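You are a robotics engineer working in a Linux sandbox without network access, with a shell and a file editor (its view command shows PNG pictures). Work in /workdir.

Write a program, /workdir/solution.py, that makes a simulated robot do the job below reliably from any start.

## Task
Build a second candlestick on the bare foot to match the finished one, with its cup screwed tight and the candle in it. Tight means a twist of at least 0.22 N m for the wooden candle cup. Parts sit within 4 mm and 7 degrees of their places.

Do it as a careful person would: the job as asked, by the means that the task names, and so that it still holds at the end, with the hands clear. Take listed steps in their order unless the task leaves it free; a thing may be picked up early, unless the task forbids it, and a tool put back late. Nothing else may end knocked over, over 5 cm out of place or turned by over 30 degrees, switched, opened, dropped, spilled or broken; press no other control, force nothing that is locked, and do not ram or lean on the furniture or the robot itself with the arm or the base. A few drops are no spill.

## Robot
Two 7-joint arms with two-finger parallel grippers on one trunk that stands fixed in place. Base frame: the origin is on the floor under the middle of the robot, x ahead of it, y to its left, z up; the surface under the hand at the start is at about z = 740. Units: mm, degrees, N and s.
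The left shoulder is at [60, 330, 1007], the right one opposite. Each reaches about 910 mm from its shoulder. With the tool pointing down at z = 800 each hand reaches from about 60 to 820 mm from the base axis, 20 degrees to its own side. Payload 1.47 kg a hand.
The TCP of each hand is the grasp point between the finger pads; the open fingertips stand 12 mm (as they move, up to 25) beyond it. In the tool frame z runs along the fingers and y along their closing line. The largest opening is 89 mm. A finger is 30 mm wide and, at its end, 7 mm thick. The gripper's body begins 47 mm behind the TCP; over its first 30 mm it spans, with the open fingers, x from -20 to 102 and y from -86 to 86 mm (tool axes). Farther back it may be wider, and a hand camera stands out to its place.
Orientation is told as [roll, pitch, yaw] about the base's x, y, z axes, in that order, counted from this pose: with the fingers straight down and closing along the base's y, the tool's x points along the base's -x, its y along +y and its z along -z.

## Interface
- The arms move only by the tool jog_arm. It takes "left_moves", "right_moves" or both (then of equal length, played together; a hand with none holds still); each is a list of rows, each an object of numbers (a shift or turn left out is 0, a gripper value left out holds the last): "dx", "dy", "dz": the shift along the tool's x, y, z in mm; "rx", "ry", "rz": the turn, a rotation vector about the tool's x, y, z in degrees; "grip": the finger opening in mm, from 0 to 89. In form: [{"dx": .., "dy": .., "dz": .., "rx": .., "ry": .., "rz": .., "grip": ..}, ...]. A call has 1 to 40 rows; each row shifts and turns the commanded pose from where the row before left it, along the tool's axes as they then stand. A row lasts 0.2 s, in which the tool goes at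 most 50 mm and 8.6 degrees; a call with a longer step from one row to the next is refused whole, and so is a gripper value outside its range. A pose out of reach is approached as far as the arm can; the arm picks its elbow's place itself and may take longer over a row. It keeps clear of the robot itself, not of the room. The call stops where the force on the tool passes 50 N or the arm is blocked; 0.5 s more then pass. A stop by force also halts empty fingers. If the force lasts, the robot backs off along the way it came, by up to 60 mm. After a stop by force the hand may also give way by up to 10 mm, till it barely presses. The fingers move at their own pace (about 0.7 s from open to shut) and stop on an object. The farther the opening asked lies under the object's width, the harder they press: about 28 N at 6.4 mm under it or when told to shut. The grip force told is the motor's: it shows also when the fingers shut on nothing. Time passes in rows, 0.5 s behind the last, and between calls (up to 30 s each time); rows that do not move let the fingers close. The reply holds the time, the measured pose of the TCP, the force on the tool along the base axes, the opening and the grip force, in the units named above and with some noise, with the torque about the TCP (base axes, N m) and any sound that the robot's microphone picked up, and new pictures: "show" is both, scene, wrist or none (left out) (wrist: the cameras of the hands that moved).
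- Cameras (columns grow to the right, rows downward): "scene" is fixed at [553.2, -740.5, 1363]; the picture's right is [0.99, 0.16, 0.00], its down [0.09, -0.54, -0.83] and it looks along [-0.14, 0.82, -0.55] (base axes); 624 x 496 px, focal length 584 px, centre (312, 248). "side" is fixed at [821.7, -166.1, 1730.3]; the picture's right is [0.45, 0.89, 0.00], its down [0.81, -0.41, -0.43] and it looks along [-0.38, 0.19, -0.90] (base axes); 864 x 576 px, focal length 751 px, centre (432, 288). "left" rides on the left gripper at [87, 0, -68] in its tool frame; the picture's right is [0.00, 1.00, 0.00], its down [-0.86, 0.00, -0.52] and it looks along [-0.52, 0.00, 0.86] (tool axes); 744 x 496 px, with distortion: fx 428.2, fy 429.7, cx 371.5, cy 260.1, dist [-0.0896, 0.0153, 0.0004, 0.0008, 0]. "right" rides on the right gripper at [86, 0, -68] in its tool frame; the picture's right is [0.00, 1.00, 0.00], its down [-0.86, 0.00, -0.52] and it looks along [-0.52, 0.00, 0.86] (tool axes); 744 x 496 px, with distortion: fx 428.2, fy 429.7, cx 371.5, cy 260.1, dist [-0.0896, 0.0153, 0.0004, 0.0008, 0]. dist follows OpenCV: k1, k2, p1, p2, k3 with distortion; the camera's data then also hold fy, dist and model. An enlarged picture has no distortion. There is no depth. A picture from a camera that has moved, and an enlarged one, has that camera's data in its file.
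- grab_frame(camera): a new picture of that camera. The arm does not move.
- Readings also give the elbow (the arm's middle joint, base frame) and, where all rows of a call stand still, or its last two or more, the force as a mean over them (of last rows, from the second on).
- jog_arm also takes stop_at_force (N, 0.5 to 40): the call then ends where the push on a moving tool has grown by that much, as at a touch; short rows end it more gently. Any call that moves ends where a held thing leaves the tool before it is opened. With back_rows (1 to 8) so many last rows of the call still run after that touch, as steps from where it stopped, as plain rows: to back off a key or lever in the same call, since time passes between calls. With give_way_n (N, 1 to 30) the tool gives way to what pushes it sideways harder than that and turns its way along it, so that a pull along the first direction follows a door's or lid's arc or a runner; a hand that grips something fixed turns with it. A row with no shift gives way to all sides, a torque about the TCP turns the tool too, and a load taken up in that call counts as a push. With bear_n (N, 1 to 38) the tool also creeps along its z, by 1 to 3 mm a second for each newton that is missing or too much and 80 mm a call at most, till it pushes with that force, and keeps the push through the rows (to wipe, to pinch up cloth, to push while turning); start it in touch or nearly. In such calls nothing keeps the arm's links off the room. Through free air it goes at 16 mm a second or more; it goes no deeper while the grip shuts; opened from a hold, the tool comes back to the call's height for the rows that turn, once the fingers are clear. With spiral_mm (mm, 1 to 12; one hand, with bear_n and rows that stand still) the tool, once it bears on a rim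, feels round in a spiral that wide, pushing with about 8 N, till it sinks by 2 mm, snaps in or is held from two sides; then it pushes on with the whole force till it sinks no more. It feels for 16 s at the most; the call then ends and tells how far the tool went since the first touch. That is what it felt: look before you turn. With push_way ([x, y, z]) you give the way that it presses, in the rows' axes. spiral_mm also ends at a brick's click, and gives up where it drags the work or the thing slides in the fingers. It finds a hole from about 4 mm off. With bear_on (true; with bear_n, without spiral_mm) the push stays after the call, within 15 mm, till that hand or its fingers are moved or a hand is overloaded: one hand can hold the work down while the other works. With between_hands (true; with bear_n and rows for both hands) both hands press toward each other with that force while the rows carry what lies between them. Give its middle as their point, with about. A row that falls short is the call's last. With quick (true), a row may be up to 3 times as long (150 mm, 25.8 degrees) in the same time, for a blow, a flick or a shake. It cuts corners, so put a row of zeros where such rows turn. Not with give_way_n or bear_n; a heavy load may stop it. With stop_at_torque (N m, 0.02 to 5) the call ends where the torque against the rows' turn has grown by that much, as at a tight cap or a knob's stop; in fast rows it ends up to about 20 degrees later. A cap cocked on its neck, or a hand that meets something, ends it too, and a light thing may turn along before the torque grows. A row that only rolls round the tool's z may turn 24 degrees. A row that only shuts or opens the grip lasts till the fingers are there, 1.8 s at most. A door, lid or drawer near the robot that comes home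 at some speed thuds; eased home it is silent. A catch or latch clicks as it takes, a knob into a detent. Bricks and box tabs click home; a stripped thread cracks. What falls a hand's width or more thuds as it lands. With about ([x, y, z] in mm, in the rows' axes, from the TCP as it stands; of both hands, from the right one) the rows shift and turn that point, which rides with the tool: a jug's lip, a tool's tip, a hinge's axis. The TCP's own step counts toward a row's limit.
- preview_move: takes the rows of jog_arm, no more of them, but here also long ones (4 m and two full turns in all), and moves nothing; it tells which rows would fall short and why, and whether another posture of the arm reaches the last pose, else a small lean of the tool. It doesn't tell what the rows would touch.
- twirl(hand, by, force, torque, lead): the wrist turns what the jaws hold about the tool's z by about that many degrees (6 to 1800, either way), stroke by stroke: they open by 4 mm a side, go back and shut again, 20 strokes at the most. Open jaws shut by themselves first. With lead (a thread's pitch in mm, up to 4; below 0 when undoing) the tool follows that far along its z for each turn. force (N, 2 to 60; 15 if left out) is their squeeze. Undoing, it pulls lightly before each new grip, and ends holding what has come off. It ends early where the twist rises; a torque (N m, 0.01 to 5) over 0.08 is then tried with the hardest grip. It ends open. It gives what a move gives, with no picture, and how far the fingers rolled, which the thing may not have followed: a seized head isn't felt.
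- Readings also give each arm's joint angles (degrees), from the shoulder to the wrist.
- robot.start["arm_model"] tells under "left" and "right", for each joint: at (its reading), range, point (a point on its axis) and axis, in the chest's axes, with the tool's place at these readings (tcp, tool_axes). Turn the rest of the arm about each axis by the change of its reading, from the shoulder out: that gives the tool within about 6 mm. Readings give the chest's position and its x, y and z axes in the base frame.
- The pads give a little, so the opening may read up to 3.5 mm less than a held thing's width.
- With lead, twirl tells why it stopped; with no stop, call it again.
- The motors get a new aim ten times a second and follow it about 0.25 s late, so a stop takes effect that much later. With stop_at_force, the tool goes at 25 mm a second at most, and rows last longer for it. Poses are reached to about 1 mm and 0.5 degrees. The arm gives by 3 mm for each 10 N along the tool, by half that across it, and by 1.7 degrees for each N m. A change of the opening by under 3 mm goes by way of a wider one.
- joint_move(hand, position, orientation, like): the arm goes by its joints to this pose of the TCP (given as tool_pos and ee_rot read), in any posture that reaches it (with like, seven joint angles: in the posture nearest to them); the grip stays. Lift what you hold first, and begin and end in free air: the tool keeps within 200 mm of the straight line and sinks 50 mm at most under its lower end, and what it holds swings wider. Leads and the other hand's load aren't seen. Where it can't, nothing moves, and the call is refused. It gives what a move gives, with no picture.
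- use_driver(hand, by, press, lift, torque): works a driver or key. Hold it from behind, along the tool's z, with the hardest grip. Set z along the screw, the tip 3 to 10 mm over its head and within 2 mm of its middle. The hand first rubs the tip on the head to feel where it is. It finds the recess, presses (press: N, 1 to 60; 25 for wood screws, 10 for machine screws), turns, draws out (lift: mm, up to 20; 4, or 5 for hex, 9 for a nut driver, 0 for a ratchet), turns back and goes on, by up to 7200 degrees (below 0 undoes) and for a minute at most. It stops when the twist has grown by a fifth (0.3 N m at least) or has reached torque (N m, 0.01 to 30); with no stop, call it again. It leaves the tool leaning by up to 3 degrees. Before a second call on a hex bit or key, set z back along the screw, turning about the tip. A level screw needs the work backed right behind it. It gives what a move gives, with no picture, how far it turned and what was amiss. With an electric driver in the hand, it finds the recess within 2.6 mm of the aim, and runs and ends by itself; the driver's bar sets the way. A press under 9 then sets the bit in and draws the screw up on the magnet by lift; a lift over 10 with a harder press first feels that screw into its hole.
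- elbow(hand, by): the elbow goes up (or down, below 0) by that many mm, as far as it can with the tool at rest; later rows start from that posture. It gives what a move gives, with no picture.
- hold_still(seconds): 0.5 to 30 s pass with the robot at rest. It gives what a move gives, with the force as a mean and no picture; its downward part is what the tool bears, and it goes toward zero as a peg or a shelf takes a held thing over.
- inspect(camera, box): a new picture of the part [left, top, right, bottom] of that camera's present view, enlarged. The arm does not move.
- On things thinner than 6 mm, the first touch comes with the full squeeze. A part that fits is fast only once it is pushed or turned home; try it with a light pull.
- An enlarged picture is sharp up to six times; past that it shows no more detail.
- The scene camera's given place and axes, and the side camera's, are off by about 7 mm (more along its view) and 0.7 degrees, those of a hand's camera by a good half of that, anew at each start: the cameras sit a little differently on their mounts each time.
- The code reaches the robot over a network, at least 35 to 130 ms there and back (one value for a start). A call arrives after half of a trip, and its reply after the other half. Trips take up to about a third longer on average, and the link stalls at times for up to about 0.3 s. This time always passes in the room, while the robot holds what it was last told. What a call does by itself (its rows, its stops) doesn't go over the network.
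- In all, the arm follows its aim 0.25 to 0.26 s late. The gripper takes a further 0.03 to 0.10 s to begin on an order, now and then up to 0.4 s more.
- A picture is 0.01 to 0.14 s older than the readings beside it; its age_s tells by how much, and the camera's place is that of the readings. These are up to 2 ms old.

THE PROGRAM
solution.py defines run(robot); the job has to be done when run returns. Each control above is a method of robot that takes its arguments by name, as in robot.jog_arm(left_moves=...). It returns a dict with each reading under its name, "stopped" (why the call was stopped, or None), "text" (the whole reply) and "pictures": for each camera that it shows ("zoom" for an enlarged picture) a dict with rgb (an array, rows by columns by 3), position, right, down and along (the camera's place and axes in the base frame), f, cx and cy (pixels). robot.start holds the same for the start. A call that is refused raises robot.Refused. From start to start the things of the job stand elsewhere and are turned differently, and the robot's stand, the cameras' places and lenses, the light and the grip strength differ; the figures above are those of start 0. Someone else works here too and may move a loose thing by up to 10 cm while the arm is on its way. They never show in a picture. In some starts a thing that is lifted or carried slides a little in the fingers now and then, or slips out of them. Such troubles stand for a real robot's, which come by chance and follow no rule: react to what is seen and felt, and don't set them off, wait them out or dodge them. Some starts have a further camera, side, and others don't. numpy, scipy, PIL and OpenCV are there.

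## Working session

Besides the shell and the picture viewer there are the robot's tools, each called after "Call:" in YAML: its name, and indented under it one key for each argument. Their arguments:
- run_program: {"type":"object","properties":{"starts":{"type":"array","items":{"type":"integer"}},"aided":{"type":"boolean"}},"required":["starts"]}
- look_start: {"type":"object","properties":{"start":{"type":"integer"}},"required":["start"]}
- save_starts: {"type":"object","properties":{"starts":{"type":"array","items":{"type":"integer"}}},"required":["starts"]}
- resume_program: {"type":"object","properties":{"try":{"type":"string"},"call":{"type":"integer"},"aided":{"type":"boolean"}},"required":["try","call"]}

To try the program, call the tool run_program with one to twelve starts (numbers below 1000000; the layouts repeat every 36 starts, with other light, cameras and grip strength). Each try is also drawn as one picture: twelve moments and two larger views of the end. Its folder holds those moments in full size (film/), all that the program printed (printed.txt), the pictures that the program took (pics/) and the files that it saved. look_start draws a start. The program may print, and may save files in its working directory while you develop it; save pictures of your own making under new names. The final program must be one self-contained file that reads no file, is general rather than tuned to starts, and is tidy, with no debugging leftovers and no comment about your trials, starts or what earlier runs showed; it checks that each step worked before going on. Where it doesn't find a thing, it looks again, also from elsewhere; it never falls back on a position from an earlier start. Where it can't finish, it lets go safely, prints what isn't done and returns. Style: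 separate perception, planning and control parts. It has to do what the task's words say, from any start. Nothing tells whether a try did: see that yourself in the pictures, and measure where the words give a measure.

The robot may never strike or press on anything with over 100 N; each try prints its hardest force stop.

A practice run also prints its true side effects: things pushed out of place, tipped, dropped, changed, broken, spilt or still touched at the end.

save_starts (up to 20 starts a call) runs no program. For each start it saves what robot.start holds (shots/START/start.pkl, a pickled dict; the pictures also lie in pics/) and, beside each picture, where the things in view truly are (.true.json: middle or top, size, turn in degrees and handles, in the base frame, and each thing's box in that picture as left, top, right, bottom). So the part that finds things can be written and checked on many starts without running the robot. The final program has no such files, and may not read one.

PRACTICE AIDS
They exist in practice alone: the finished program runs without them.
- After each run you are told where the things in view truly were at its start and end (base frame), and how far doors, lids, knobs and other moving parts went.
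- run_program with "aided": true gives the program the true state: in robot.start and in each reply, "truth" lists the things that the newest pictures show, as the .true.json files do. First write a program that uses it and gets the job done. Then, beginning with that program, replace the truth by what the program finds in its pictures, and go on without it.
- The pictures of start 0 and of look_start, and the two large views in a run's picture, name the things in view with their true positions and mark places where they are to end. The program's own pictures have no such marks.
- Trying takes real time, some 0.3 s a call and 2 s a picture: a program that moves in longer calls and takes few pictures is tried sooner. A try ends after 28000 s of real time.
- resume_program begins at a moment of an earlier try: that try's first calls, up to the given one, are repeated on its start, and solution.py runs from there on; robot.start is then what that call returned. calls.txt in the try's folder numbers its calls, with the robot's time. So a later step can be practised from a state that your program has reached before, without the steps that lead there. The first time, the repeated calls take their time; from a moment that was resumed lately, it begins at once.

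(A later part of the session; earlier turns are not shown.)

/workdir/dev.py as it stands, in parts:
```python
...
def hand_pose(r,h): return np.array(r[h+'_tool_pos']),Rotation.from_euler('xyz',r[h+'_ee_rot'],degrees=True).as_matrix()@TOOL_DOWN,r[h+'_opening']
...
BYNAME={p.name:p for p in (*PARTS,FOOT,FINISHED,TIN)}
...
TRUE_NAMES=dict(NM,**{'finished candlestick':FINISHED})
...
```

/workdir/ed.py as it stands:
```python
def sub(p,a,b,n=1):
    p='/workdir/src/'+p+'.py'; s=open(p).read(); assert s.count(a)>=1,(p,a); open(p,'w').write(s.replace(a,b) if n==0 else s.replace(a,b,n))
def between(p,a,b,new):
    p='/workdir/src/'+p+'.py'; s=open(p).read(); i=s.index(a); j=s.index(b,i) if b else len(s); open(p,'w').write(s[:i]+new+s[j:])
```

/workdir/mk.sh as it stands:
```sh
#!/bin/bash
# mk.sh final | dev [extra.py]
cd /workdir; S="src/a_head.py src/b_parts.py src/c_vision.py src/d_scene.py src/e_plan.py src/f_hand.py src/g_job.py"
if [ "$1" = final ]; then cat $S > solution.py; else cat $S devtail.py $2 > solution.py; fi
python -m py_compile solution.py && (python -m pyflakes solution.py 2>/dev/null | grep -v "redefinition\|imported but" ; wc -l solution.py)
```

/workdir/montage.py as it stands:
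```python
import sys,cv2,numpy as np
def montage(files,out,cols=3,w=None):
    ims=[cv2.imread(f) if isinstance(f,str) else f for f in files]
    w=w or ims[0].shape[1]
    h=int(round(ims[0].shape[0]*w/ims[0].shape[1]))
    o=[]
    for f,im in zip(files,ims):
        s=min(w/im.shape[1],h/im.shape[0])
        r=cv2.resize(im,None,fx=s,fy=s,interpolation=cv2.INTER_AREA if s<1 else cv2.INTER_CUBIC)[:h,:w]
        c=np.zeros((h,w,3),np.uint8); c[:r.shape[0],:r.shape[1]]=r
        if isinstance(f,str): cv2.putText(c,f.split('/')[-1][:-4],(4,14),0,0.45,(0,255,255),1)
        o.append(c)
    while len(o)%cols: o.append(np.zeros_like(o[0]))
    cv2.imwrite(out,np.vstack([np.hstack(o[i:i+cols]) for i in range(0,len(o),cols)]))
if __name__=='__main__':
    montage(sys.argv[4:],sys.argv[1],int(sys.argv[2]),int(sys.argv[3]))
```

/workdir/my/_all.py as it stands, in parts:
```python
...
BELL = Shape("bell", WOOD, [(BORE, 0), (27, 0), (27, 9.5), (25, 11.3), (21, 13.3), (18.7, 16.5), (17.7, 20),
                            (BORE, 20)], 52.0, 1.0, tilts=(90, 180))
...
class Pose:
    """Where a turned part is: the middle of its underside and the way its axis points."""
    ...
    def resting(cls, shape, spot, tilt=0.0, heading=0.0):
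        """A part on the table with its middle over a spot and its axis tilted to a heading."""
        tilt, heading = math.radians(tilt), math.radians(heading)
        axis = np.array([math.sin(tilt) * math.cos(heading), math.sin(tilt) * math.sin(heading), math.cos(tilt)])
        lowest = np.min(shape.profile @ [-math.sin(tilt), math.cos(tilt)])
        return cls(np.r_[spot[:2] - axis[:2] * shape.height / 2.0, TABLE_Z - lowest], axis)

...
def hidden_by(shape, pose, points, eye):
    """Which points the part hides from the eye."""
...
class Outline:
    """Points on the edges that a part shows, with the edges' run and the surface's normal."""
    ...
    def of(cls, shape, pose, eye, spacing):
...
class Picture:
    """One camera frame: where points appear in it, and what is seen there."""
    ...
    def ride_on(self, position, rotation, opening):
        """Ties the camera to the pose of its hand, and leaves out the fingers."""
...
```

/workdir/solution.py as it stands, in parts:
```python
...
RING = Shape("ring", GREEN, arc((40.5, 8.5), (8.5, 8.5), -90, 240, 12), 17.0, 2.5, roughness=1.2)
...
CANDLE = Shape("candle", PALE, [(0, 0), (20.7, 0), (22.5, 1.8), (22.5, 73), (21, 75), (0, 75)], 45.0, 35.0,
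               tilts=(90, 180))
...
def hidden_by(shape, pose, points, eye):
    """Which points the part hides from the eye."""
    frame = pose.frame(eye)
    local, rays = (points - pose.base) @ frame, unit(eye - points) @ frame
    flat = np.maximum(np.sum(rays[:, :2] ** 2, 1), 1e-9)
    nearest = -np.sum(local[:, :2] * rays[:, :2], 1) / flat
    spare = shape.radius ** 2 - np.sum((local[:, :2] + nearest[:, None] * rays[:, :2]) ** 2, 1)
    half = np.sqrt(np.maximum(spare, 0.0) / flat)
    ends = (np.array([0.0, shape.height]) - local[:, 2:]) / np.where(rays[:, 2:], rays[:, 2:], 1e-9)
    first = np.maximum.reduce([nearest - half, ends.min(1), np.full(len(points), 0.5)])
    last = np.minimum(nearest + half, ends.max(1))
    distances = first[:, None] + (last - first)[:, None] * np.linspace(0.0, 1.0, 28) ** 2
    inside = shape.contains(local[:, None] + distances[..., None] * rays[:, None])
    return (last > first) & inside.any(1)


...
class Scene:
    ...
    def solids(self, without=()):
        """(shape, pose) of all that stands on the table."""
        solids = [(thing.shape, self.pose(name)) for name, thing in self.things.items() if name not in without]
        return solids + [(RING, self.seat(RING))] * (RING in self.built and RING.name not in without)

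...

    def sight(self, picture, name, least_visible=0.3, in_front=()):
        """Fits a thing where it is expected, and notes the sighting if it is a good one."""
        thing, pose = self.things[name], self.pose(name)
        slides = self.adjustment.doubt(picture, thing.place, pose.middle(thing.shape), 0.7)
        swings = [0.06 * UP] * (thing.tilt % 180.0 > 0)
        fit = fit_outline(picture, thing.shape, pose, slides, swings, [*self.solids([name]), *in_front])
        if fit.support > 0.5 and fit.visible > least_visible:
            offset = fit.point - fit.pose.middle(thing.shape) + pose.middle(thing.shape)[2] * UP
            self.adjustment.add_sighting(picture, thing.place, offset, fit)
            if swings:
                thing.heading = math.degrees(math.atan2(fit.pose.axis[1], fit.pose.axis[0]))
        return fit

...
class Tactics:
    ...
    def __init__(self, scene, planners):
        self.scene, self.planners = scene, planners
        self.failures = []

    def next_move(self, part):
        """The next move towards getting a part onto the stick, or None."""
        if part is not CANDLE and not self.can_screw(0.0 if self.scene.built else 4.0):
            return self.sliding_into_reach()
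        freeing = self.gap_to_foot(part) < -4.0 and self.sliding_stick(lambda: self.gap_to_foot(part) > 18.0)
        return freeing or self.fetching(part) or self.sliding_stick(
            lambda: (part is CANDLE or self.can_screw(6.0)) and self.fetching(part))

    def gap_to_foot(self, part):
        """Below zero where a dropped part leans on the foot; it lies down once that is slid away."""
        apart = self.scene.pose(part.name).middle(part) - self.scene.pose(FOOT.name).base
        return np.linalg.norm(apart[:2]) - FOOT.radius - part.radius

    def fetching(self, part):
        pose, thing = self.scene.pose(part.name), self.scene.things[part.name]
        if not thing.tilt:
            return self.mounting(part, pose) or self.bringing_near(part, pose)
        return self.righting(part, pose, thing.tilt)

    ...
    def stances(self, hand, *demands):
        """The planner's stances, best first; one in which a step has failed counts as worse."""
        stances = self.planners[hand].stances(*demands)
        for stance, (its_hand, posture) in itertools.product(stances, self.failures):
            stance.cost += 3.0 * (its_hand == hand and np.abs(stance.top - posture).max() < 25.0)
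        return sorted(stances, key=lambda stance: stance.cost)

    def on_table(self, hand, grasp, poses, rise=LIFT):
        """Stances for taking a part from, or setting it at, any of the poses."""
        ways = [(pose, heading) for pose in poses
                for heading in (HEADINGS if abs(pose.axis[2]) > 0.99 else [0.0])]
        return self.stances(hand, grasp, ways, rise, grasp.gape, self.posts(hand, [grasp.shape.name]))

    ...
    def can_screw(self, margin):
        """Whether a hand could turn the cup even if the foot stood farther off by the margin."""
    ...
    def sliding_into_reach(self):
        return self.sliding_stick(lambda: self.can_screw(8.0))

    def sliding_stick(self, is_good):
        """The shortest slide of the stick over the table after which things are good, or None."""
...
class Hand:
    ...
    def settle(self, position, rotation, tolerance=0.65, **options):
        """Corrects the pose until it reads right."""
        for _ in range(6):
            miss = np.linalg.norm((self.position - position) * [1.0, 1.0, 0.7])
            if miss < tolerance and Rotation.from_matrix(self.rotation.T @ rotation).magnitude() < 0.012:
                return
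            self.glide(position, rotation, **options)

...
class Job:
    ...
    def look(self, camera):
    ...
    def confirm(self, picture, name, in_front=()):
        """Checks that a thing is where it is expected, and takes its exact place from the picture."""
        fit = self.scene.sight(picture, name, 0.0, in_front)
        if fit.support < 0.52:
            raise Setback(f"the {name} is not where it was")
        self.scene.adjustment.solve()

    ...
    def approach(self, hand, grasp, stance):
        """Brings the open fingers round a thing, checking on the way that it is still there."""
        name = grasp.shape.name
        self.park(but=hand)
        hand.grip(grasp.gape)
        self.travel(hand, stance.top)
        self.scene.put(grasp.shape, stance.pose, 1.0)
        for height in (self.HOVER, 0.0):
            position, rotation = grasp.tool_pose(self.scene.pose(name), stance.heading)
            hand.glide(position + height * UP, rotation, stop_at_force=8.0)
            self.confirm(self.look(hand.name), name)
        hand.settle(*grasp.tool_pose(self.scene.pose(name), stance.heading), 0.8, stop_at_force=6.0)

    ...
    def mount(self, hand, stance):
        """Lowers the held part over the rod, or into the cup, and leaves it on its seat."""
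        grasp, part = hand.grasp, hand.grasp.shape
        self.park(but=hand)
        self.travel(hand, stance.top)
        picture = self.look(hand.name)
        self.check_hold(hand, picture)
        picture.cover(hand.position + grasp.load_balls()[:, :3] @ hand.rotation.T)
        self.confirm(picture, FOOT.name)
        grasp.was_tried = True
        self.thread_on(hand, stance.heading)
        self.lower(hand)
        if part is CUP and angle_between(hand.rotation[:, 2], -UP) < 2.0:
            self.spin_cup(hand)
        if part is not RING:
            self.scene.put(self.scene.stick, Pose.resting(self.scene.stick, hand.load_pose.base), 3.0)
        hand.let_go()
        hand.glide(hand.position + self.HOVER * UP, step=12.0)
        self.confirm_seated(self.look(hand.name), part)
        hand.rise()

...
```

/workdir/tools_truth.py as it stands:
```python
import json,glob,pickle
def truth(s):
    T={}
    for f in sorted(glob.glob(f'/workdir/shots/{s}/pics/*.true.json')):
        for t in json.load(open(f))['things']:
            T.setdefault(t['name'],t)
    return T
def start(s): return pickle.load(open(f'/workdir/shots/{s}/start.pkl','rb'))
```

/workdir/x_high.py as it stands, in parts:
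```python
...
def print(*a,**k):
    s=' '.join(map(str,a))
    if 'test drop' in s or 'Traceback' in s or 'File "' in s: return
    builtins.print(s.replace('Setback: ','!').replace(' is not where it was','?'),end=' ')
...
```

```bash
cd /workdir; cat dev.py; cat devtail.py; cat t_why2.py; cat x_high.py; ls runs | tail -15; grep -n "bell" runs/032_start62/trace.txt | tail -30 | cut -c1-200
```

```text
"""offline helpers: from dev import *"""
import pickle,json,glob,time,os,sys
def _src(*names): return ''.join(open(f'/workdir/src/{f}.py').read() for f in names if os.path.exists(f'/workdir/src/{f}.py'))
open('/workdir/my/_all.py','w').write(_src('a_head','b_parts','c_vision','d_scene','e_plan','f_hand','g_job'))
sys.path.insert(0,'/workdir/my')
from _all import *
from montage import montage
from tools_truth import truth,start
np.set_printoptions(precision=2,suppress=True,linewidth=170)
NM={'candlestick foot':FOOT,'boxwood ring':RING,'turned bell':BELL,'long twist':LONG_TWIST,'wooden bead':BEAD,'short twist':SHORT_TWIST,'wooden collar':COLLAR,'small pillar candle':CANDLE,'wooden candle cup':CUP,'wood stain tin':TIN}
def loadpic(f):
    d=json.load(open(f[:-4]+'.json')); d['rgb']=cv2.imread(f)[...,::-1].copy(); return d
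def draw(pic,items,box=None,k=3):
    """items: (shape,pose,colour)"""
    P=[(pic.edges(s,p,(),110)[1],c) for s,p,c in items]
    if box is None:
        A=np.vstack([p for p,c in P]+[pic.project(items[0][1].base[None])]); m=(A.min(0)+A.max(0))/2; h=max((A.max(0)-A.min(0)).max()*0.65,20); k=200/h; box=(m[0]-h,m[1]-h,m[0]+h,m[1]+h)
    M=np.array([[k,0,-box[0]*k],[0,k,-box[1]*k]],float)
    im=cv2.warpAffine((255*(pic.colours[...,::-1]/255)**0.75*(0.6+0.4*pic.usable[...,None])).astype('u1'),M,(int((box[2]-box[0])*k),int((box[3]-box[1])*k)),flags=cv2.INTER_CUBIC)
    for p,c in P:
        for q in p@M[:,:2].T+M[:,2]: cv2.circle(im,(int(q[0]*16),int(q[1]*16)),14,c,-1,cv2.LINE_AA,4)
    return im
def label(im,t):
    cv2.putText(im,t,(3,14),0,0.5,(0,0,0),3); cv2.putText(im,t,(3,14),0,0.5,(0,255,255),1); return im
def hand_pose(r,h): return np.array(r[h+'_tool_pos']),Rotation.from_euler('xyz',r[h+'_ee_rot'],degrees=True).as_matrix()@TOOL_DOWN,r[h+'_opening']
def survey_data(run):
    """list of (camera,data,hand pose) and truth dict"""
    s=int(run.split('start')[1]); T=truth(s%36); out=[]
    if os.path.exists(f'runs/{run}/log.pkl'):
        for tag,r in pickle.load(open(f'runs/{run}/log.pkl','rb')):
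            if tag.startswith(('survey','parked')):
                cam,d=list(r['pictures'].items())[0]; out.append((cam,d,hand_pose(r,cam) if cam in HANDS else None))
                for t in r['truth']: T[t['name']]=t
    else:
        for f in sorted(glob.glob(f'runs/{run}/pics/*.png')):
            if '/000_' in f: continue
            cam=f[:-4].split('_')[-1]; d=loadpic(f); hp=None
            if cam in HANDS:
                R=np.column_stack([d['right'],d['down'],d['along']])@np.array([[0,1,0],[-.857,0,-.515],[-.515,0,.857]]); hp=(np.array(d['position'])-R@CAMERA_ON_HAND,R,88.6)
            out.append((cam,d,hp))
    return out,T
def pictures(data,mounts):
    P=[]
    for cam,d,hp in data:
        p=Picture(cam,d,mounts); P.append(p)
        if hp: p.ride_on(*hp)
    return P
RUNS=[f'017_start{s}' for s in (2,9,15,17,20,22,31,34)]+[f'018_start{s}' for s in (1,12,19,32)]
def snaps(run): return pickle.load(open(f'/workdir/my/snap_{run}.pkl','rb'))
def snap_picture(s,mounts=None):
    d=dict(s['data'],rgb=cv2.imread(s['data']['file'])[...,::-1].copy()); p=Picture(s['cam'],d,mounts or s['mounts'])
    if s['hand']: p.ride_on(*s['hand'])
    return p
BYNAME={p.name:p for p in (*PARTS,FOOT,FINISHED,TIN)}
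def snap_shape(name,s): return candlestick('foot',[BYNAME[b] for b in s['built']]) if name=='foot' and s['built'] else BYNAME[name]
TRUE_NAMES=dict(NM,**{'finished candlestick':FINISHED})
def surveys_of(run):
    """each round of survey pictures in a run's log: dict(pics=[(cam,data,hand)],truth={name:t})"""
    st,log=pickle.load(open(f'/workdir/runs/{run}/log.pkl','rb'))
    files=[f for f in sorted(glob.glob(f'/workdir/runs/{run}/pics/*.png'),key=lambda f:int(os.path.basename(f).split('_')[0])) if '/000_' not in f]
    T={}; out=[]; k=0; cur=None; last=None
    for t in st.get('truth') or []:
        if t['name'] in TRUE_NAMES: T[TRUE_NAMES[t['name']].name]=t
    now=dict(st)
    for n,(c,a,r) in enumerate(log):
        now.update(r)
        for t in r.get('truth') or []:
            if t['name'] in TRUE_NAMES: T[TRUE_NAMES[t['name']].name]=t
        if c=='jog_arm' and any('grip' not in x for h in HANDS for x in a.get(h+'_moves',[])): cur=None
        for cam,d in r.get('pictures',{}).items():
            d=dict(d,file=files[k]); k+=1
            if cam=='scene': cur=dict(pics=[],n=n); out.append(cur)
            if cur is not None: cur['pics'].append(dict(cam=cam,data=d,hand=hand_pose(now,cam) if cam in HANDS else None)); cur['truth']=dict(T)
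    return [s for s in out if len(s['pics'])>4]
def true_state(T):
    f=np.array(T['foot']['centre']); built=[]; held=None
    for p in PARTS:
        c=np.array(T[p.name]['centre'])
        if np.linalg.norm(c[:2]-f[:2])<6 and abs(c[2]-740-SEATS[p]-p.height/2)<7: built.append(p)
        elif c[2]>830: held=p
    return built,held


# ---------------- development tracing (not part of the final program) ----------------
import pickle, time, traceback
np.set_printoptions(precision=1, suppress=True, linewidth=200)
NM={'candlestick foot':FOOT,'boxwood ring':RING,'turned bell':BELL,'long twist':LONG_TWIST,'wooden bead':BEAD,'short twist':SHORT_TWIST,'wooden collar':COLLAR,'small pillar candle':CANDLE,'wooden candle cup':CUP,'finished candlestick':FINISHED,'wood stain tin':TIN}
class DEV: log=[]; T={}; lines=[]; n=0; job=None; t=0.0
def tr(*a): DEV.lines.append(f'{DEV.n:4d} {DEV.t:6.1f} '+' '.join(str(x) for x in a))
def strip(r): return {k:({c:{a:b for a,b in d.items() if a!='rgb'} for c,d in v.items()} if k=='pictures' else v) for k,v in r.items()}
def take_truth(r):
    for t in r.get('truth') or []:
        if t['name'] in NM: DEV.T[NM[t['name']].name]=t
def true_of(name):
    t=DEV.T.get(name); return f"true {t['centre']} tilt {t.get('tilt')} yaw {t.get('yaw')}" if t else ''
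def err_of(name):
    t=DEV.T.get(name); S=DEV.job.scene
    return (S.pose(name).middle(S.things[name].shape)[:2]-t['centre'][:2]) if t and name in S.things else None
def wrap(cls,name,before=None,after=None):
    f=cls.__dict__[name]; static=isinstance(f,staticmethod); g=f.__func__ if static else f
    def w(*a,**k):
        if before: before(*a,**k)
        r=g(*a,**k)
        if after: after(r,*a,**k)
        return r
    setattr(cls,name,staticmethod(w) if static else w)
def after_call(r,link,control,**k):
    DEV.n+=1; DEV.t=r.get('t',DEV.t); DEV.log.append((control,k,strip(r))); take_truth(r)
    h=k.get('hand') or next((h for h in HANDS if h+'_moves' in k),None)
    if not h:
        if control=='grab_frame': tr('   pic',k['camera'])
        return
    H=DEV.job.hands[h]; rows=k.get(h+'_moves')
    what=control[:5] if rows is None else (f"grip{rows[0]['grip']:.0f}" if 'grip' in rows[0] else f"rz{sum(x['rz'] for x in rows):.0f}" if list(rows[0])==['rz'] else f'jog{len(rows)}')
    o={a[:12]:b for a,b in k.items() if a in('stop_at_force','bear_n','spiral_mm','stop_at_torque')}
    snd=[l for l in r['text'].split('\n') if 'sound' in l.lower() or 'heard' in l.lower()]
    tr('  ',h[0],what,o or '',H.position,'op',H.opening,'F',H.reading('contact_force'),'Tz',H.reading('ft_torque')[2],'J7',H.posture[6],f'lvl {H.load_pose.base[2]-740:.1f}' if H.grasp else '',(r['stopped'] or '')[:75],*snd)
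wrap(Link,'call',after=after_call)
wrap(Job,'__init__',after=lambda r,j,robot:(setattr(DEV,'job',j),take_truth(robot.start)))
wrap(Job,'survey',lambda j:tr('SURVEY'),lambda r,j:tr('SURVEYED',[p.name for p in j.scene.built],*(f'{n[:6]}{err_of(n) if err_of(n) is not None else j.scene.pose(n).base[:2]}'+(f'/tilt{t.tilt}' if t.tilt else '') for n,t in j.scene.things.items())))
wrap(Job,'approach',lambda j,h,g,s:tr('APPROACH',g.shape.name,h.name,'lean %.0f'%angle_between(g.tool_pose(s.pose,s.heading)[1][:,2],-UP),'heading',s.heading,s.pose.base,s.top))
wrap(Job,'mount',lambda j,h,s:tr('MOUNT',h.grasp.shape.name,'heading',s.heading,s.top))
wrap(Job,'set_down',lambda j,h,s:tr('SET DOWN',h.grasp.shape.name,s.pose.base,s.pose.axis))
wrap(Job,'screw_cup',lambda j:tr('SCREW'))
wrap(Job,'confirm',after=lambda r,j,p,n,*a:tr('  CONFIRM',n,'err',err_of(n),true_of(n)))
_fit=fit_outline; _held=held_pose; DEV.quiet=False
def fit_outline(picture,shape,pose,slides,swings=(),others=()):
    f=_fit(picture,shape,pose,slides,swings,others)
    if DEV.job and not DEV.job.scene_is_stale and not DEV.quiet:
        tr('  FIT',shape.name,'sup %.2f vis %.2f'%(f.support,f.visible),'shift',f.pose.base-pose.base,'swing %.1f'%angle_between(f.pose.axis,pose.axis),*(('seen',f.pose.middle(shape),true_of(shape.name)) if shape.name!='foot' else ()))
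    return f
def held_pose(picture,shape,expected,across):
    DEV.quiet=True; q=_held(picture,shape,expected,across); DEV.quiet=False
    tr('  HOLD',shape.name,'expected',expected.middle(shape),'seen',q.middle(shape),'swing %.1f'%angle_between(q.axis,expected.axis),true_of(shape.name)); return q
_Setback_init=Setback.__init__
def _init(s,*a): _Setback_init(s,*a); tr('SETBACK',*a)
Setback.__init__=_init
_run=run
def run(robot):
    t0=time.process_time()
    try: (globals().get('experiment') or _run)(robot)
    except Exception: print(traceback.format_exc()[-1500:]); tr(traceback.format_exc())
    finally:
        open('trace.txt','w').write('\n'.join(DEV.lines)+'\n'); pickle.dump((strip(robot.start),DEV.log),open('log.pkl','wb'))
        print('END t',DEV.t,'calls',DEV.n,'cpu',round(time.process_time()-t0),'left',DEV.job and DEV.job.remaining())
wrap(Job,'stop_safely',lambda j:(tr('STOP',traceback.format_exc()),print(traceback.format_exc()[-700:])))
from dev import *
run,k,name=sys.argv[1],int(sys.argv[2]),sys.argv[3]; NOSIDE='noside' in sys.argv
s=surveys_of(run); S=Scene(['left','right','scene']+['side']*(not NOSIDE))
pics=lambda s:[snap_picture(q,S.adjustment.mounts) for q in s['pics'] if not(NOSIDE and q['cam']=='side')]
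S.first_survey(pics(s[0])); Q=Search(pics(s[k])); T=s[k]['truth']; c=np.array(T[name]['centre']); print(c,T[name]['tilt'],T[name].get('yaw'))
sh=BYNAME[name]
R=[(Q.match(sh,Pose.resting(sh,c,*w),2.5),w) for w in [(0,0)]+sh.fallen_ways()]
print('standing',R[0][0][1],R[0][0][0].middle(sh)-c)
for (p,m),w in sorted(R,key=lambda r:-r[0][1])[:6]: print(w,'%.2f'%m,p.middle(sh)-c,Q.has_colour(sh,p))
for sh in PARTS[1:]:
    print(sh.name,T[sh.name]['tilt'],'%.2f'%Q.match(sh,Pose.resting(sh,np.array(T[sh.name]['centre'])),2.5)[1])

Job.MOST_SETBACKS=22
_mount=Job.mount; DROPPED=set(); RNG=[None]
def _dropping(job,hand,stance):
    part=hand.grasp.shape
    if part in DROPPED or RNG[0].random()<0.25: DROPPED.add(part); return _mount(job,hand,stance)
    DROPPED.add(part); job.park(but=hand); job.travel(hand,stance.top)
    away=-turn(math.radians(stance.heading+RNG[0].uniform(-50,50))*UP)[:,0]
    hand.glide(hand.position+away*(RNG[0].uniform(55,85)+25*(part is RING)))
    hand.grasp=None; hand.grip(hand.opening+6); hand.call('hold_still',seconds=3.0); PENDING.append(part)
    raise Setback('test drop of '+part.name)
Job.mount=_dropping; PENDING=[]
_sv=Job.survey
def _survey(job):
    try: _sv(job)
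    finally:
        while PENDING:
            p=PENDING.pop(); t=DEV.T[p.name]; th=job.scene.things.get(p.name); f=np.array(DEV.T['foot']['centre'])
            print(f"  >{p.name}: r {np.linalg.norm((t['centre']-f)[:2]):.0f} z {t['centre'][2]-740:.0f} tilt {t['tilt']} seen {th and th.tilt}",end=' ')
Job.survey=_survey
import builtins
def print(*a,**k):
    s=' '.join(map(str,a))
    if 'test drop' in s or 'Traceback' in s or 'File "' in s: return
    builtins.print(s.replace('Setback: ','!').replace(' is not where it was','?'),end=' ')
def experiment(robot):
    RNG[0]=np.random.default_rng(int(abs(robot.start['left_tool_pos'][0])*10)); _run(robot)
031_start3013
031_start3014
031_start3015
032_start52
032_start56
032_start59
032_start62
032_start63
032_start64
032_start66
032_start72
032_start75
032_start77
032_start78
032_start82
367: 385  641.5   CONFIRM bell err [-0.5 -0.3] true [514.0, 147.0, 750.0] tilt 0 yaw 125.0
370: 388  645.5   FIT bell sup 0.00 vis 0.00 shift [0. 0. 0.] swing 0.0 seen [513.5 146.7 750. ] true [514.0, 147.0, 750.0] tilt 0 yaw 125.0
371: 388  645.5 SETBACK the bell is not where it was
419: 444  714.7 SURVEYED ['ring'] foot[ 0.6 -0.5] finish[0.2 0. ] tin[3.  0.2] cup[ 0.4 -0.4] collar[ 0.7 -0.5] short [ 0.1 -0. ] long t[0.1 0. ] bell[-0.1 -0.1] bead[0.6 0.3] candle[ 0.  -0.7]
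420: 444  714.7 APPROACH bell right lean 40 heading 0.0 [513.9 146.9 740. ] [ 61.5  59.9   0.   50.1 137.4 -56.6  81.5]
428: 452  756.8   FIT bell sup 0.78 vis 1.00 shift [-1.8  0.1  0.9] swing 0.0 seen [512.1 147.  750.9] true [514.0, 147.0, 750.0] tilt 0 yaw 125.0
429: 452  756.8   CONFIRM bell err [-0.1 -0.1] true [514.0, 147.0, 750.0] tilt 0 yaw 125.0
432: 455  760.9   FIT bell sup 0.00 vis 0.00 shift [0. 0. 0.] swing 0.0 seen [513.9 146.9 750. ] true [514.0, 147.0, 750.0] tilt 0 yaw 125.0
433: 455  760.9 SETBACK the bell is not where it was
482: 512  833.6 SURVEYED ['ring'] foot[ 0.5 -0.4] finish[0.2 0. ] tin[3.  0.2] cup[ 0.3 -0.4] collar[ 0.7 -0.5] short [0.  0.1] long t[-0.   0.1] bell[-0.2 -0. ] bead[0.1 0.2] candle[-0.3 -0.6]
483: 512  833.6 APPROACH bell right lean 40 heading 0.0 [513.8 147.  740. ] [ 25.6  35.5  35.   99.7 -76.3  50.9 -75.8]
490: 519  875.2   FIT bell sup 0.83 vis 1.00 shift [-1.9 -0.1  0.9] swing 0.0 seen [511.9 146.8 750.9] true [514.0, 147.0, 750.0] tilt 0 yaw 125.0
491: 519  875.2   CONFIRM bell err [-0.2 -0.2] true [514.0, 147.0, 750.0] tilt 0 yaw 125.0
494: 522  879.2   FIT bell sup 0.00 vis 0.00 shift [0. 0. 0.] swing 0.0 seen [513.8 146.8 750. ] true [514.0, 147.0, 750.0] tilt 0 yaw 125.0
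495: 522  879.2 SETBACK the bell is not where it was
543: 578  948.3 SURVEYED ['ring'] foot[ 0.6 -0.3] finish[0.3 0. ] tin[3.  0.2] cup[ 0.4 -0.2] collar[ 0.7 -0.4] short [-0.1  0.2] long t[0.1 0.3] bell[-0.1  0.1] bead[0.6 0.2] candle[ 0.1 -0.5]
544: 578  948.3 APPROACH bell left lean 40 heading 190.0 [513.9 147.1 740. ] [13.8 41.4  0.  76.2 15.3 99.6 21.3]
551: 585  989.1   FIT bell sup 0.62 vis 1.00 shift [1.7 0.3 0.7] swing 0.0 seen [515.7 147.4 750.7] true [514.0, 147.0, 750.0] tilt 0 yaw 125.0
552: 585  989.1   CONFIRM bell err [0.3 0.1] true [514.0, 147.0, 750.0] tilt 0 yaw 125.0
555: 588  993.3   FIT bell sup 0.95 vis 1.00 shift [-0.7 -0.2 -0.1] swing 0.0 seen [513.6 146.9 749.9] true [514.0, 147.0, 750.0] tilt 0 yaw 125.0
556: 588  993.3   CONFIRM bell err [0.1 0. ] true [514.0, 147.0, 750.0] tilt 0 yaw 125.0
559: 590  997.4 MOUNT bell heading 250.0 [ 9.1 38.7  0.  63.7 39.2 87.4 73.8]
564: 595 1002.6   HOLD bell expected [646.8  77.2 984.3] seen [646.4  76.  984.2] swing 0.0 true [646.0, 76.0, 984.0] tilt 0 yaw -177.0
578: 605 1022.2   FIT bell sup 0.87 vis 1.00 shift [-0.2 -1.2 -0.3] swing 0.0 seen [646.7  76.9 779.7] true [647.0, 77.0, 780.0] tilt 0 yaw -179.0
648: 680 1123.9 SURVEYED ['ring', 'bell'] foot[ 0.6 -0.2] finish[0.3 0.1] tin[3.  0.2] cup[ 0.4 -0.5] long t[0.6 0. ] collar[ 0.6 -0.6] short [0.  0.1] bead[0.3 0.3] candle[-0.  -0.8]
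756: 785 1305.7 SURVEYED ['ring', 'bell', 'long twist'] foot[ 0.1 -0.1] finish[0.3 0.1] tin[3.  0.2] cup[ 0.3 -0.4] collar[ 0.6 -0.5] short [-0.   0.2] bead[ 0.3 -0.5] candle[-0.1  0.5]
959: 969 1586.1 SURVEYED ['ring', 'bell', 'long twist', 'bead', 'short twist', 'collar'] foot[ 0.2 -0.5] finish[0.3 0.1] tin[3.  0.2] candle[-0.1  0.4] cup[-0.7 -1.7]/tilt47
1033:1047 1704.6 SURVEYED ['ring', 'bell', 'long twist', 'bead', 'short twist', 'collar'] foot[ 0.3 -0.6] finish[0.3 0.1] tin[3.  0.2] cup[ 0.6 -0.4] candle[-0.2  0.5]
1212:1216 1977.8 SURVEYED ['ring', 'bell', 'long twist', 'bead', 'short twist', 'collar', 'cup'] foot[0.3 0.3] finish[0.3 0.1] tin[3.  0.2] candle[ 0.7 -0.4]/tilt90
1289:1297 2102.6 SURVEYED ['ring', 'bell', 'long twist', 'bead', 'short twist', 'collar', 'cup'] foot[0.2 0.4] finish[0.3 0.1] tin[3.  0.2] candle[0.5 0.2]
```

```bash
cd /workdir; cat > t_hid.py <<'EOF'
from dev import *
run='032_start62'
st,log=pickle.load(open(f'runs/{run}/log.pkl','rb'))
files=[f for f in sorted(glob.glob(f'runs/{run}/pics/*.png'),key=lambda f:int(os.path.basename(f).split('_')[0])) if '/000_' not in f]
k=0; now=dict(st); T={}
for n,(c,a,r) in enumerate(log):
    now.update(r)
    for t in r.get('truth') or []:
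        if t['name'] in TRUE_NAMES: T[TRUE_NAMES[t['name']].name]=t
    for cam,d in r.get('pictures',{}).items():
        if n+1==455:
            d=dict(d,rgb=cv2.imread(files[k])[...,::-1].copy()); p=Picture(cam,d,{cam:np.zeros(6)}); p.ride_on(*hand_pose(now,cam))
            print(files[k],p.eye)
            pose=Pose.resting(BELL,np.array(T['bell']['centre'],float))
            o=Outline.of(BELL,pose,p.eye,2.0)
            for name,t in T.items():
                sh=BYNAME[name]; q=Pose.resting(sh,np.array(t['centre'],float))
                print(name,t['centre'],hidden_by(sh,q,o.points,p.eye).mean())
            cv2.imwrite('my/hid.png',d['rgb'][...,::-1])
        k+=1
EOF
OMP_NUM_THREADS=1 python t_hid.py
```

```text
runs/032_start62/pics/497_right.png [397.94 147.27 762.71]
foot [646.0, 77.0, 840.0] 0.0
ring [646.0, 78.0, 762.0] 0.0
bell [514.0, 147.0, 750.0] 0.0
long twist [826.0, 111.0, 771.0] 0.0
bead [443.0, 266.0, 753.0] 0.0
short twist [603.0, -187.0, 759.0] 0.0
collar [515.0, -26.0, 746.0] 0.0
candle [755.0, -49.0, 777.0] 0.0
cup [459.0, 150.0, 756.0] 1.0
finished candlestick [898.0, 0.0, 881.0] 0.0
tin [968.0, -240.0, 799.0] 0.0
```

View /workdir/my/hid.png

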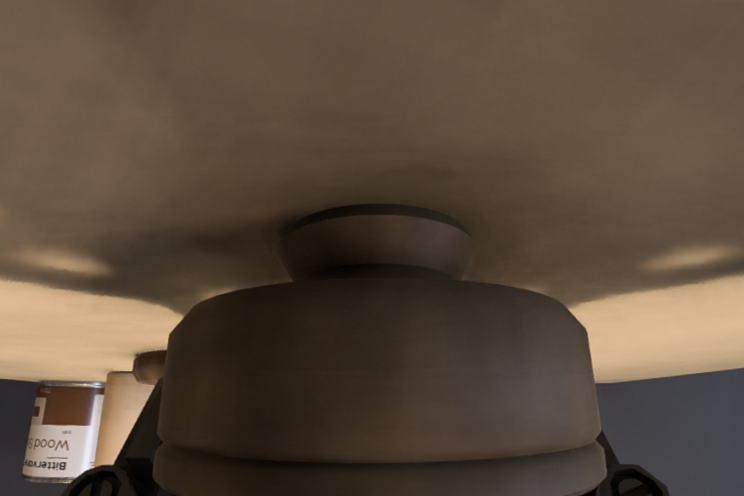

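```bash
cd /workdir; cat > /tmp/e1.py <<'EOF'
import sys; sys.path.insert(0,'/workdir')
from ed import *
sub('c_vision',"    last = np.minimum(nearest + half, ends.max(1))\n",
 "    last = np.minimum.reduce([nearest + half, ends.max(1), np.linalg.norm(eye - points, axis=1)])\n")
sub('d_scene','''    def sight(self, picture, name, least_visible=0.3, in_front=()):''',
'''    def is_hidden(self, name, eye):
        middle = self.pose(name).middle(self.things[name].shape)
        return any(hidden_by(*solid, middle[None], eye)[0] for solid in self.solids([name, RING.name]))

    def sight(self, picture, name, least_visible=0.3, in_front=()):''')
sub('g_job','''            self.confirm(self.look(hand.name), name)
        hand.settle(''','''            picture = self.look(hand.name)
            if height or not self.scene.is_hidden(name, picture.eye):
                self.confirm(picture, name)
        hand.settle(''')
between('e_plan','''        self.failures = []

    def next_move''','''    def gap_to_foot''','''        self.failures = []
        self.freed = []

    def next_move(self, part):
        """The next move towards getting a part onto the stick, or None."""
        if part is not CANDLE and not self.can_screw(0.0 if self.scene.built else 4.0):
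            return self.sliding_into_reach()
        return self.freeing(part) or self.fetching(part) or self.sliding_stick(
            lambda: (part is CANDLE or self.can_screw(6.0)) and self.fetching(part))

    def freeing(self, part):
        """One slide of the stick away from a dropped part that leans on it; the ring would only ride along."""
        if part in (RING, *self.freed) or self.gap_to_foot(part) > -4.0:
            return None
        self.freed.append(part)
        return self.sliding_stick(lambda: self.gap_to_foot(part) > 18.0)

''')
sub('e_plan','''        """Below zero where a dropped part leans on the foot; it lies down once that is slid away."""
''','')
between('e_plan','''        """The planner's stances, best first;''','''    def on_table''','''        """The planner's stances, best first; each failure in one counts against it, and three rule it out."""
        stances = []
        for stance in self.planners[hand].stances(*demands):
            failures = sum(its_hand == hand and np.abs(stance.top - posture).max() < 25.0
                           for its_hand, posture in self.failures)
            stance.cost += 3.0 * failures
            stances += [stance] * int(failures < 3)
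        return sorted(stances, key=lambda stance: stance.cost)

''')
EOF
python /tmp/e1.py; ./mk.sh final; diff my/solution_031.py solution.py; cat runs/031_start3004/printed.txt; grep -c . runs/031_start3004/calls.txt; cat t_plan.py
```

```text
1917 solution.py
208c208
<     last = np.minimum(nearest + half, ends.max(1))
---
>     last = np.minimum.reduce([nearest + half, ends.max(1), np.linalg.norm(eye - points, axis=1)])
767a768,771
>     def is_hidden(self, name, eye):
>         middle = self.pose(name).middle(self.things[name].shape)
>         return any(hidden_by(*solid, middle[None], eye)[0] for solid in self.solids([name, RING.name]))
> 
1199a1204
>         self.freed = []
1205c1210
<         return self.fetching(part) or self.sliding_stick(
---
>         return self.freeing(part) or self.fetching(part) or self.sliding_stick(
1207a1213,1223
>     def freeing(self, part):
>         """One slide of the stick away from a dropped part that leans on it; the ring would only ride along."""
>         if part in (RING, *self.freed) or self.gap_to_foot(part) > -4.0:
>             return None
>         self.freed.append(part)
>         return self.sliding_stick(lambda: self.gap_to_foot(part) > 18.0)
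> 
>     def gap_to_foot(self, part):
>         apart = self.scene.pose(part.name).middle(part) - self.scene.pose(FOOT.name).base
>         return np.linalg.norm(apart[:2]) - FOOT.radius - part.radius
> 
1219,1222c1235,1241
<         """The planner's stances, best first; one in which a step has failed counts as worse."""
<         stances = self.planners[hand].stances(*demands)
<         for stance, (its_hand, posture) in itertools.product(stances, self.failures):
<             stance.cost += 3.0 * (its_hand == hand and np.abs(stance.top - posture).max() < 25.0)
---
>         """The planner's stances, best first; each failure in one counts against it, and three rule it out."""
>         stances = []
>         for stance in self.planners[hand].stances(*demands):
>             failures = sum(its_hand == hand and np.abs(stance.top - posture).max() < 25.0
>                            for its_hand, posture in self.failures)
>             stance.cost += 3.0 * failures
>             stances += [stance] * int(failures < 3)
1734c1753,1755
<             self.confirm(self.look(hand.name), name)
---
>             picture = self.look(hand.name)
>             if height or not self.scene.is_hidden(name, picture.eye):
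>                 self.confirm(picture, name)
1767a1789
>         self.scene_is_stale = self.last_held not in (None, *self.scene.built)
Setback: the bead is not where it was.
Setback: the collar slipped out of the right hand.
Setback: the collar is not where it was.
Setback: the collar is not where it was.
Setback: no free route for the right arm.
Setback: the collar is not where it was.
Setback: the collar is not where it was.
Setback: no free route for the right arm.
Setback: the collar is not where it was.
Setback: the collar is not where it was.
Setback: no free route for the right arm.
Setback: the collar is not where it was.
Setback: the collar is not where it was.
Setback: the collar is not where it was.
Setback: no free route for the right arm.
Stopping: too many attempts failed. Not done: put the collar on, put the cup on, put the candle on, screw the cup tight.
1119
from dev import *
from multiprocessing import Pool
def true_scene(s):
    st=start(s); T=truth(s); S=Scene(('left','right'))
    for f in glob.glob(f'runs/*_start{s}/printed.txt'): pass
    for n,t in T.items():
        sh=NM.get(n,FINISHED); S.put(sh,Pose.resting(sh,np.array(t['centre'][:2])))
    if FINISHED.name in S.things:
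        c=S.pose(FINISHED.name).base[:2]; R=turn(UP*math.radians(T['finished candlestick']['yaw']+90))[:2,:2]
        S.table=(c+np.array([[125,-330],[125,510],[-505,510],[-505,-330]])@R.T).astype('f4')
    else: S.table=np.array([[330,-450],[1000,-450],[1000,470],[330,470]],'f4')
    return S,Tactics(S,{h:Planner(ArmModel(st['arm_model'][h],np.array(st['chest position']))) for h in HANDS})
def work(s):
    S,K=true_scene(s); t0=time.time(); out=[]
    if FINISHED.name not in S.things: S.put(FINISHED,Pose(np.array([1100.,0,740])))
    for p in PARTS:
        for i in range(4):
            m=K.next_move(p)
            if m is None: out.append('**'+p.name); break
            if m.ends_on_stick: out.append(f'{p.name[:2]}:{m.hand[0]}{angle_between(m.grasp.axes[:,2],-UP):.0f}/{m.cost:.0f}'); break
            out.append(f'[{m.grasp.shape.name} {m.hand[0]}{angle_between(m.grasp.axes[:,2],-UP):.0f}{(m.target.pose.base-m.source.pose.base)[:2].round()}]'); S.put(m.grasp.shape,m.target.pose)
        S.add_to_stick(p)
    return f'{s} '+' '.join(out)+f' {time.time()-t0:.0f}s'
if __name__=='__main__':
    for r in Pool(2).map(work,[int(a) for a in sys.argv[1:]] or range(36)): print(r)
```

```bash
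cd /workdir; cat > /tmp/e2.py <<'EOF'
import sys; sys.path.insert(0,'/workdir')
from ed import *
sub('e_plan','''            stances += [stance] * int(failures < 3)
''','''            if failures < 3:
                stances.append(stance)
''')
EOF
python /tmp/e2.py; ./mk.sh final; awk 'length>120' solution.py | wc -l; time OMP_NUM_THREADS=1 python t_plan.py 2>&1 | cut -c1-170
```

```text
1918 solution.py
0
0 ri:l40/6 be:l40/2 lo:r40/2 be:r40/1 sh:l40/1 co:r40/1 cu:l0/2 ca:r40/1 6s
1 ri:l40/6 be:r40/3 lo:l40/2 be:r40/1 sh:l40/1 co:r40/1 cu:l0/3 ca:l40/1 6s
2 ri:l40/6 be:l40/2 lo:l40/1 be:l40/1 sh:l40/5 co:l40/1 [cup l40[-138.  257.]] cu:l0/3 ca:r40/1 5s
3 ri:l40/6 be:r40/2 lo:l40/2 be:l40/1 sh:r40/2 co:l40/1 cu:r0/2 ca:l40/1 7s
4 [foot r40[-31.  16.]] ri:l40/5 be:r40/4 lo:r40/1 be:l40/2 sh:r40/1 co:r40/1 cu:l0/4 ca:l40/1 8s
5 ri:l40/5 be:r40/2 lo:r40/1 be:r40/1 sh:l40/1 co:l40/1 cu:l0/3 ca:l40/1 7s
6 ri:l40/5 be:r40/2 lo:l40/2 be:l40/1 sh:r40/1 co:l40/1 cu:l0/3 ca:l40/1 6s
7 ri:l40/5 be:r40/2 lo:l40/2 be:r40/1 sh:r40/1 co:r40/1 cu:r0/5 ca:l40/1 6s
8 ri:r40/5 be:r40/2 lo:l40/1 be:r40/2 sh:l40/2 co:r40/1 cu:r0/6 ca:r40/1 7s
9 ri:l40/7 be:r40/2 lo:l40/2 be:l40/1 sh:r40/1 co:l40/1 cu:r0/3 ca:l40/1 5s
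10 ri:r40/5 be:l40/3 lo:l40/2 be:l40/1 sh:l40/2 co:l40/1 cu:r0/2 ca:r40/1 6s
11 ri:l40/5 be:l40/2 lo:r40/2 be:r40/1 sh:l40/1 co:l40/1 cu:r0/6 ca:l40/1 7s
12 [foot l40[-23.  -9.]] ri:l40/5 be:l40/2 lo:r40/1 be:l40/1 sh:l40/2 co:r40/1 cu:r0/5 ca:r40/1 7s
13 ri:l40/7 be:l40/2 lo:r40/2 be:r40/1 sh:r40/1 co:l40/1 cu:r0/3 ca:r40/1 6s
14 ri:l40/6 be:l40/2 lo:l40/2 be:l40/1 sh:l40/2 co:l40/2 cu:r0/3 ca:r40/1 8s
15 ri:l40/5 be:l40/2 lo:l40/1 be:l40/1 sh:r40/5 co:r40/1 cu:r0/3 ca:r40/1 6s
16 ri:l40/6 be:r40/5 lo:l40/2 be:l40/1 sh:r40/2 co:r40/1 cu:l0/3 ca:r40/1 6s
17 ri:l40/8 be:l40/2 lo:l40/1 be:l40/1 sh:r40/1 co:l40/1 [cup l40[-152.  231.]] cu:l0/3 ca:r40/1 7s
18 ri:l40/5 be:r40/2 lo:l40/2 be:r40/1 sh:r40/1 co:r40/1 cu:l0/2 ca:l40/1 7s
19 ri:r40/6 be:r40/2 lo:r40/2 be:r40/2 sh:r40/1 co:r40/1 cu:r0/5 ca:r40/1 7s
20 ri:l40/6 be:r40/2 lo:r40/2 be:r40/1 sh:r40/1 co:l40/1 cu:r0/2 ca:l40/1 6s
21 [foot l40[-23.  -9.]] ri:r40/5 be:l40/2 lo:r40/2 be:r40/1 sh:r40/1 co:r40/1 cu:r0/3 ca:l40/1 10s
22 [foot r55[-43.  12.]] ri:l40/6 be:r40/2 lo:l40/2 be:l40/1 sh:l40/1 co:r40/1 cu:l0/4 ca:l40/1 11s
23 ri:l40/5 be:r40/2 lo:r40/2 be:r40/1 sh:r40/2 co:r40/1 cu:r0/3 ca:r40/1 6s
24 ri:l40/5 be:l40/2 lo:r40/1 be:l40/1 sh:l40/1 co:r40/1 [cup l40[-191.  163.]] cu:l0/3 ca:r40/1 8s
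25 ri:l40/5 be:r40/2 lo:r40/2 be:r40/2 sh:r40/1 co:r40/1 cu:r0/3 ca:l40/1 8s
26 ri:l40/5 be:l40/3 lo:l40/2 be:r40/1 sh:l40/1 co:l40/1 cu:l0/3 ca:r40/1 7s
27 ri:r40/5 be:l40/2 lo:r40/2 be:r40/1 sh:r40/1 co:l40/1 cu:r0/4 ca:l40/1 8s
28 ri:l40/5 be:l40/2 lo:r40/1 be:r40/1 sh:r40/1 co:l40/1 cu:r0/6 ca:l40/1 6s
29 [foot l55[-44.  11.]] ri:r40/5 be:l40/2 lo:l40/2 be:l40/1 sh:l40/1 co:l40/1 [cup l40[-192.  164.]] cu:l0/5 ca:l40/2 11s
30 ri:l40/5 be:r40/2 lo:r40/2 be:l40/1 sh:r40/2 co:l40/1 cu:r0/3 ca:r40/1 7s
31 ri:l40/5 be:r40/2 lo:r40/2 be:r40/1 [foot r55[-20.  16.]] sh:r55/8 co:r40/1 cu:r0/3 ca:r40/1 14s
32 ri:l40/6 be:r40/5 lo:l40/2 be:l40/2 sh:l40/2 co:r40/1 [cup l40[-82. 368.]] cu:l0/5 ca:l40/1 7s
33 [foot l55[-22. -11.]] ri:r40/5 be:r40/2 lo:r40/1 be:r40/3 sh:l40/1 co:l40/1 cu:r0/5 ca:r40/1 8s
34 ri:l40/6 be:l40/3 lo:r40/3 be:l40/1 sh:r40/1 co:l40/2 cu:r0/3 ca:l40/1 6s
35 [foot l40[-22. -11.]] ri:r40/5 be:r40/2 lo:l40/1 be:l40/1 sh:l40/1 co:r40/1 cu:r0/4 ca:r40/1 10s
real	2m29.088s
user	4m22.616s
sys	0m0.432s
```

Call:
run_program:
  starts: [3004]

```text
start 3004: the program ran to its end; ended at 700 s after 443 calls; force stops 0; side effects: none; picture: runs/033_start3004/film.png
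truly, at the start (base frame, mm): candlestick foot middle [377.0, -51.0, 840.0], turned 5.0 degrees; boxwood ring middle [552.0, -84.0, 748.0], turned 58.0 degrees; turned bell middle [564.0, -278.0, 750.0], turned -106.0 degrees; long twist middle [461.0, 129.0, 771.0], turned 119.0 degrees; wooden bead middle [377.0, 188.0, 753.0], turned -44.0 degrees; short twist middle [551.0, -206.0, 759.0], turned -5.0 degrees; wooden collar middle [737.0, -82.0, 746.0], turned -52.0 degrees; small pillar candle middle [491.0, -377.0, 777.0], turned 174.0 degrees; wooden candle cup middle [400.0, -197.0, 756.0], turned -44.0 degrees; finished candlestick middle [748.0, -250.0, 881.0], turned -90.0 degrees
truly, at the end (base frame, mm): candlestick foot middle [382.0, -51.0, 840.0], turned 1.0 degrees; boxwood ring middle [382.0, -48.0, 762.0], turned 22.0 degrees; turned bell middle [382.0, -51.0, 780.0], turned -62.0 degrees; long twist middle [382.0, -52.0, 821.0], turned 85.0 degrees; wooden bead middle [382.0, -52.0, 865.0], turned -79.0 degrees; short twist middle [382.0, -51.0, 897.0], turned -4.0 degrees; wooden collar middle [382.0, -50.0, 922.0], turned -60.0 degrees; small pillar candle middle [381.0, -52.0, 984.0], turned -125.0 degrees; wooden candle cup middle [382.0, -51.0, 944.0], turned -52.0 degrees
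Setback: the bead is not where it was.
```

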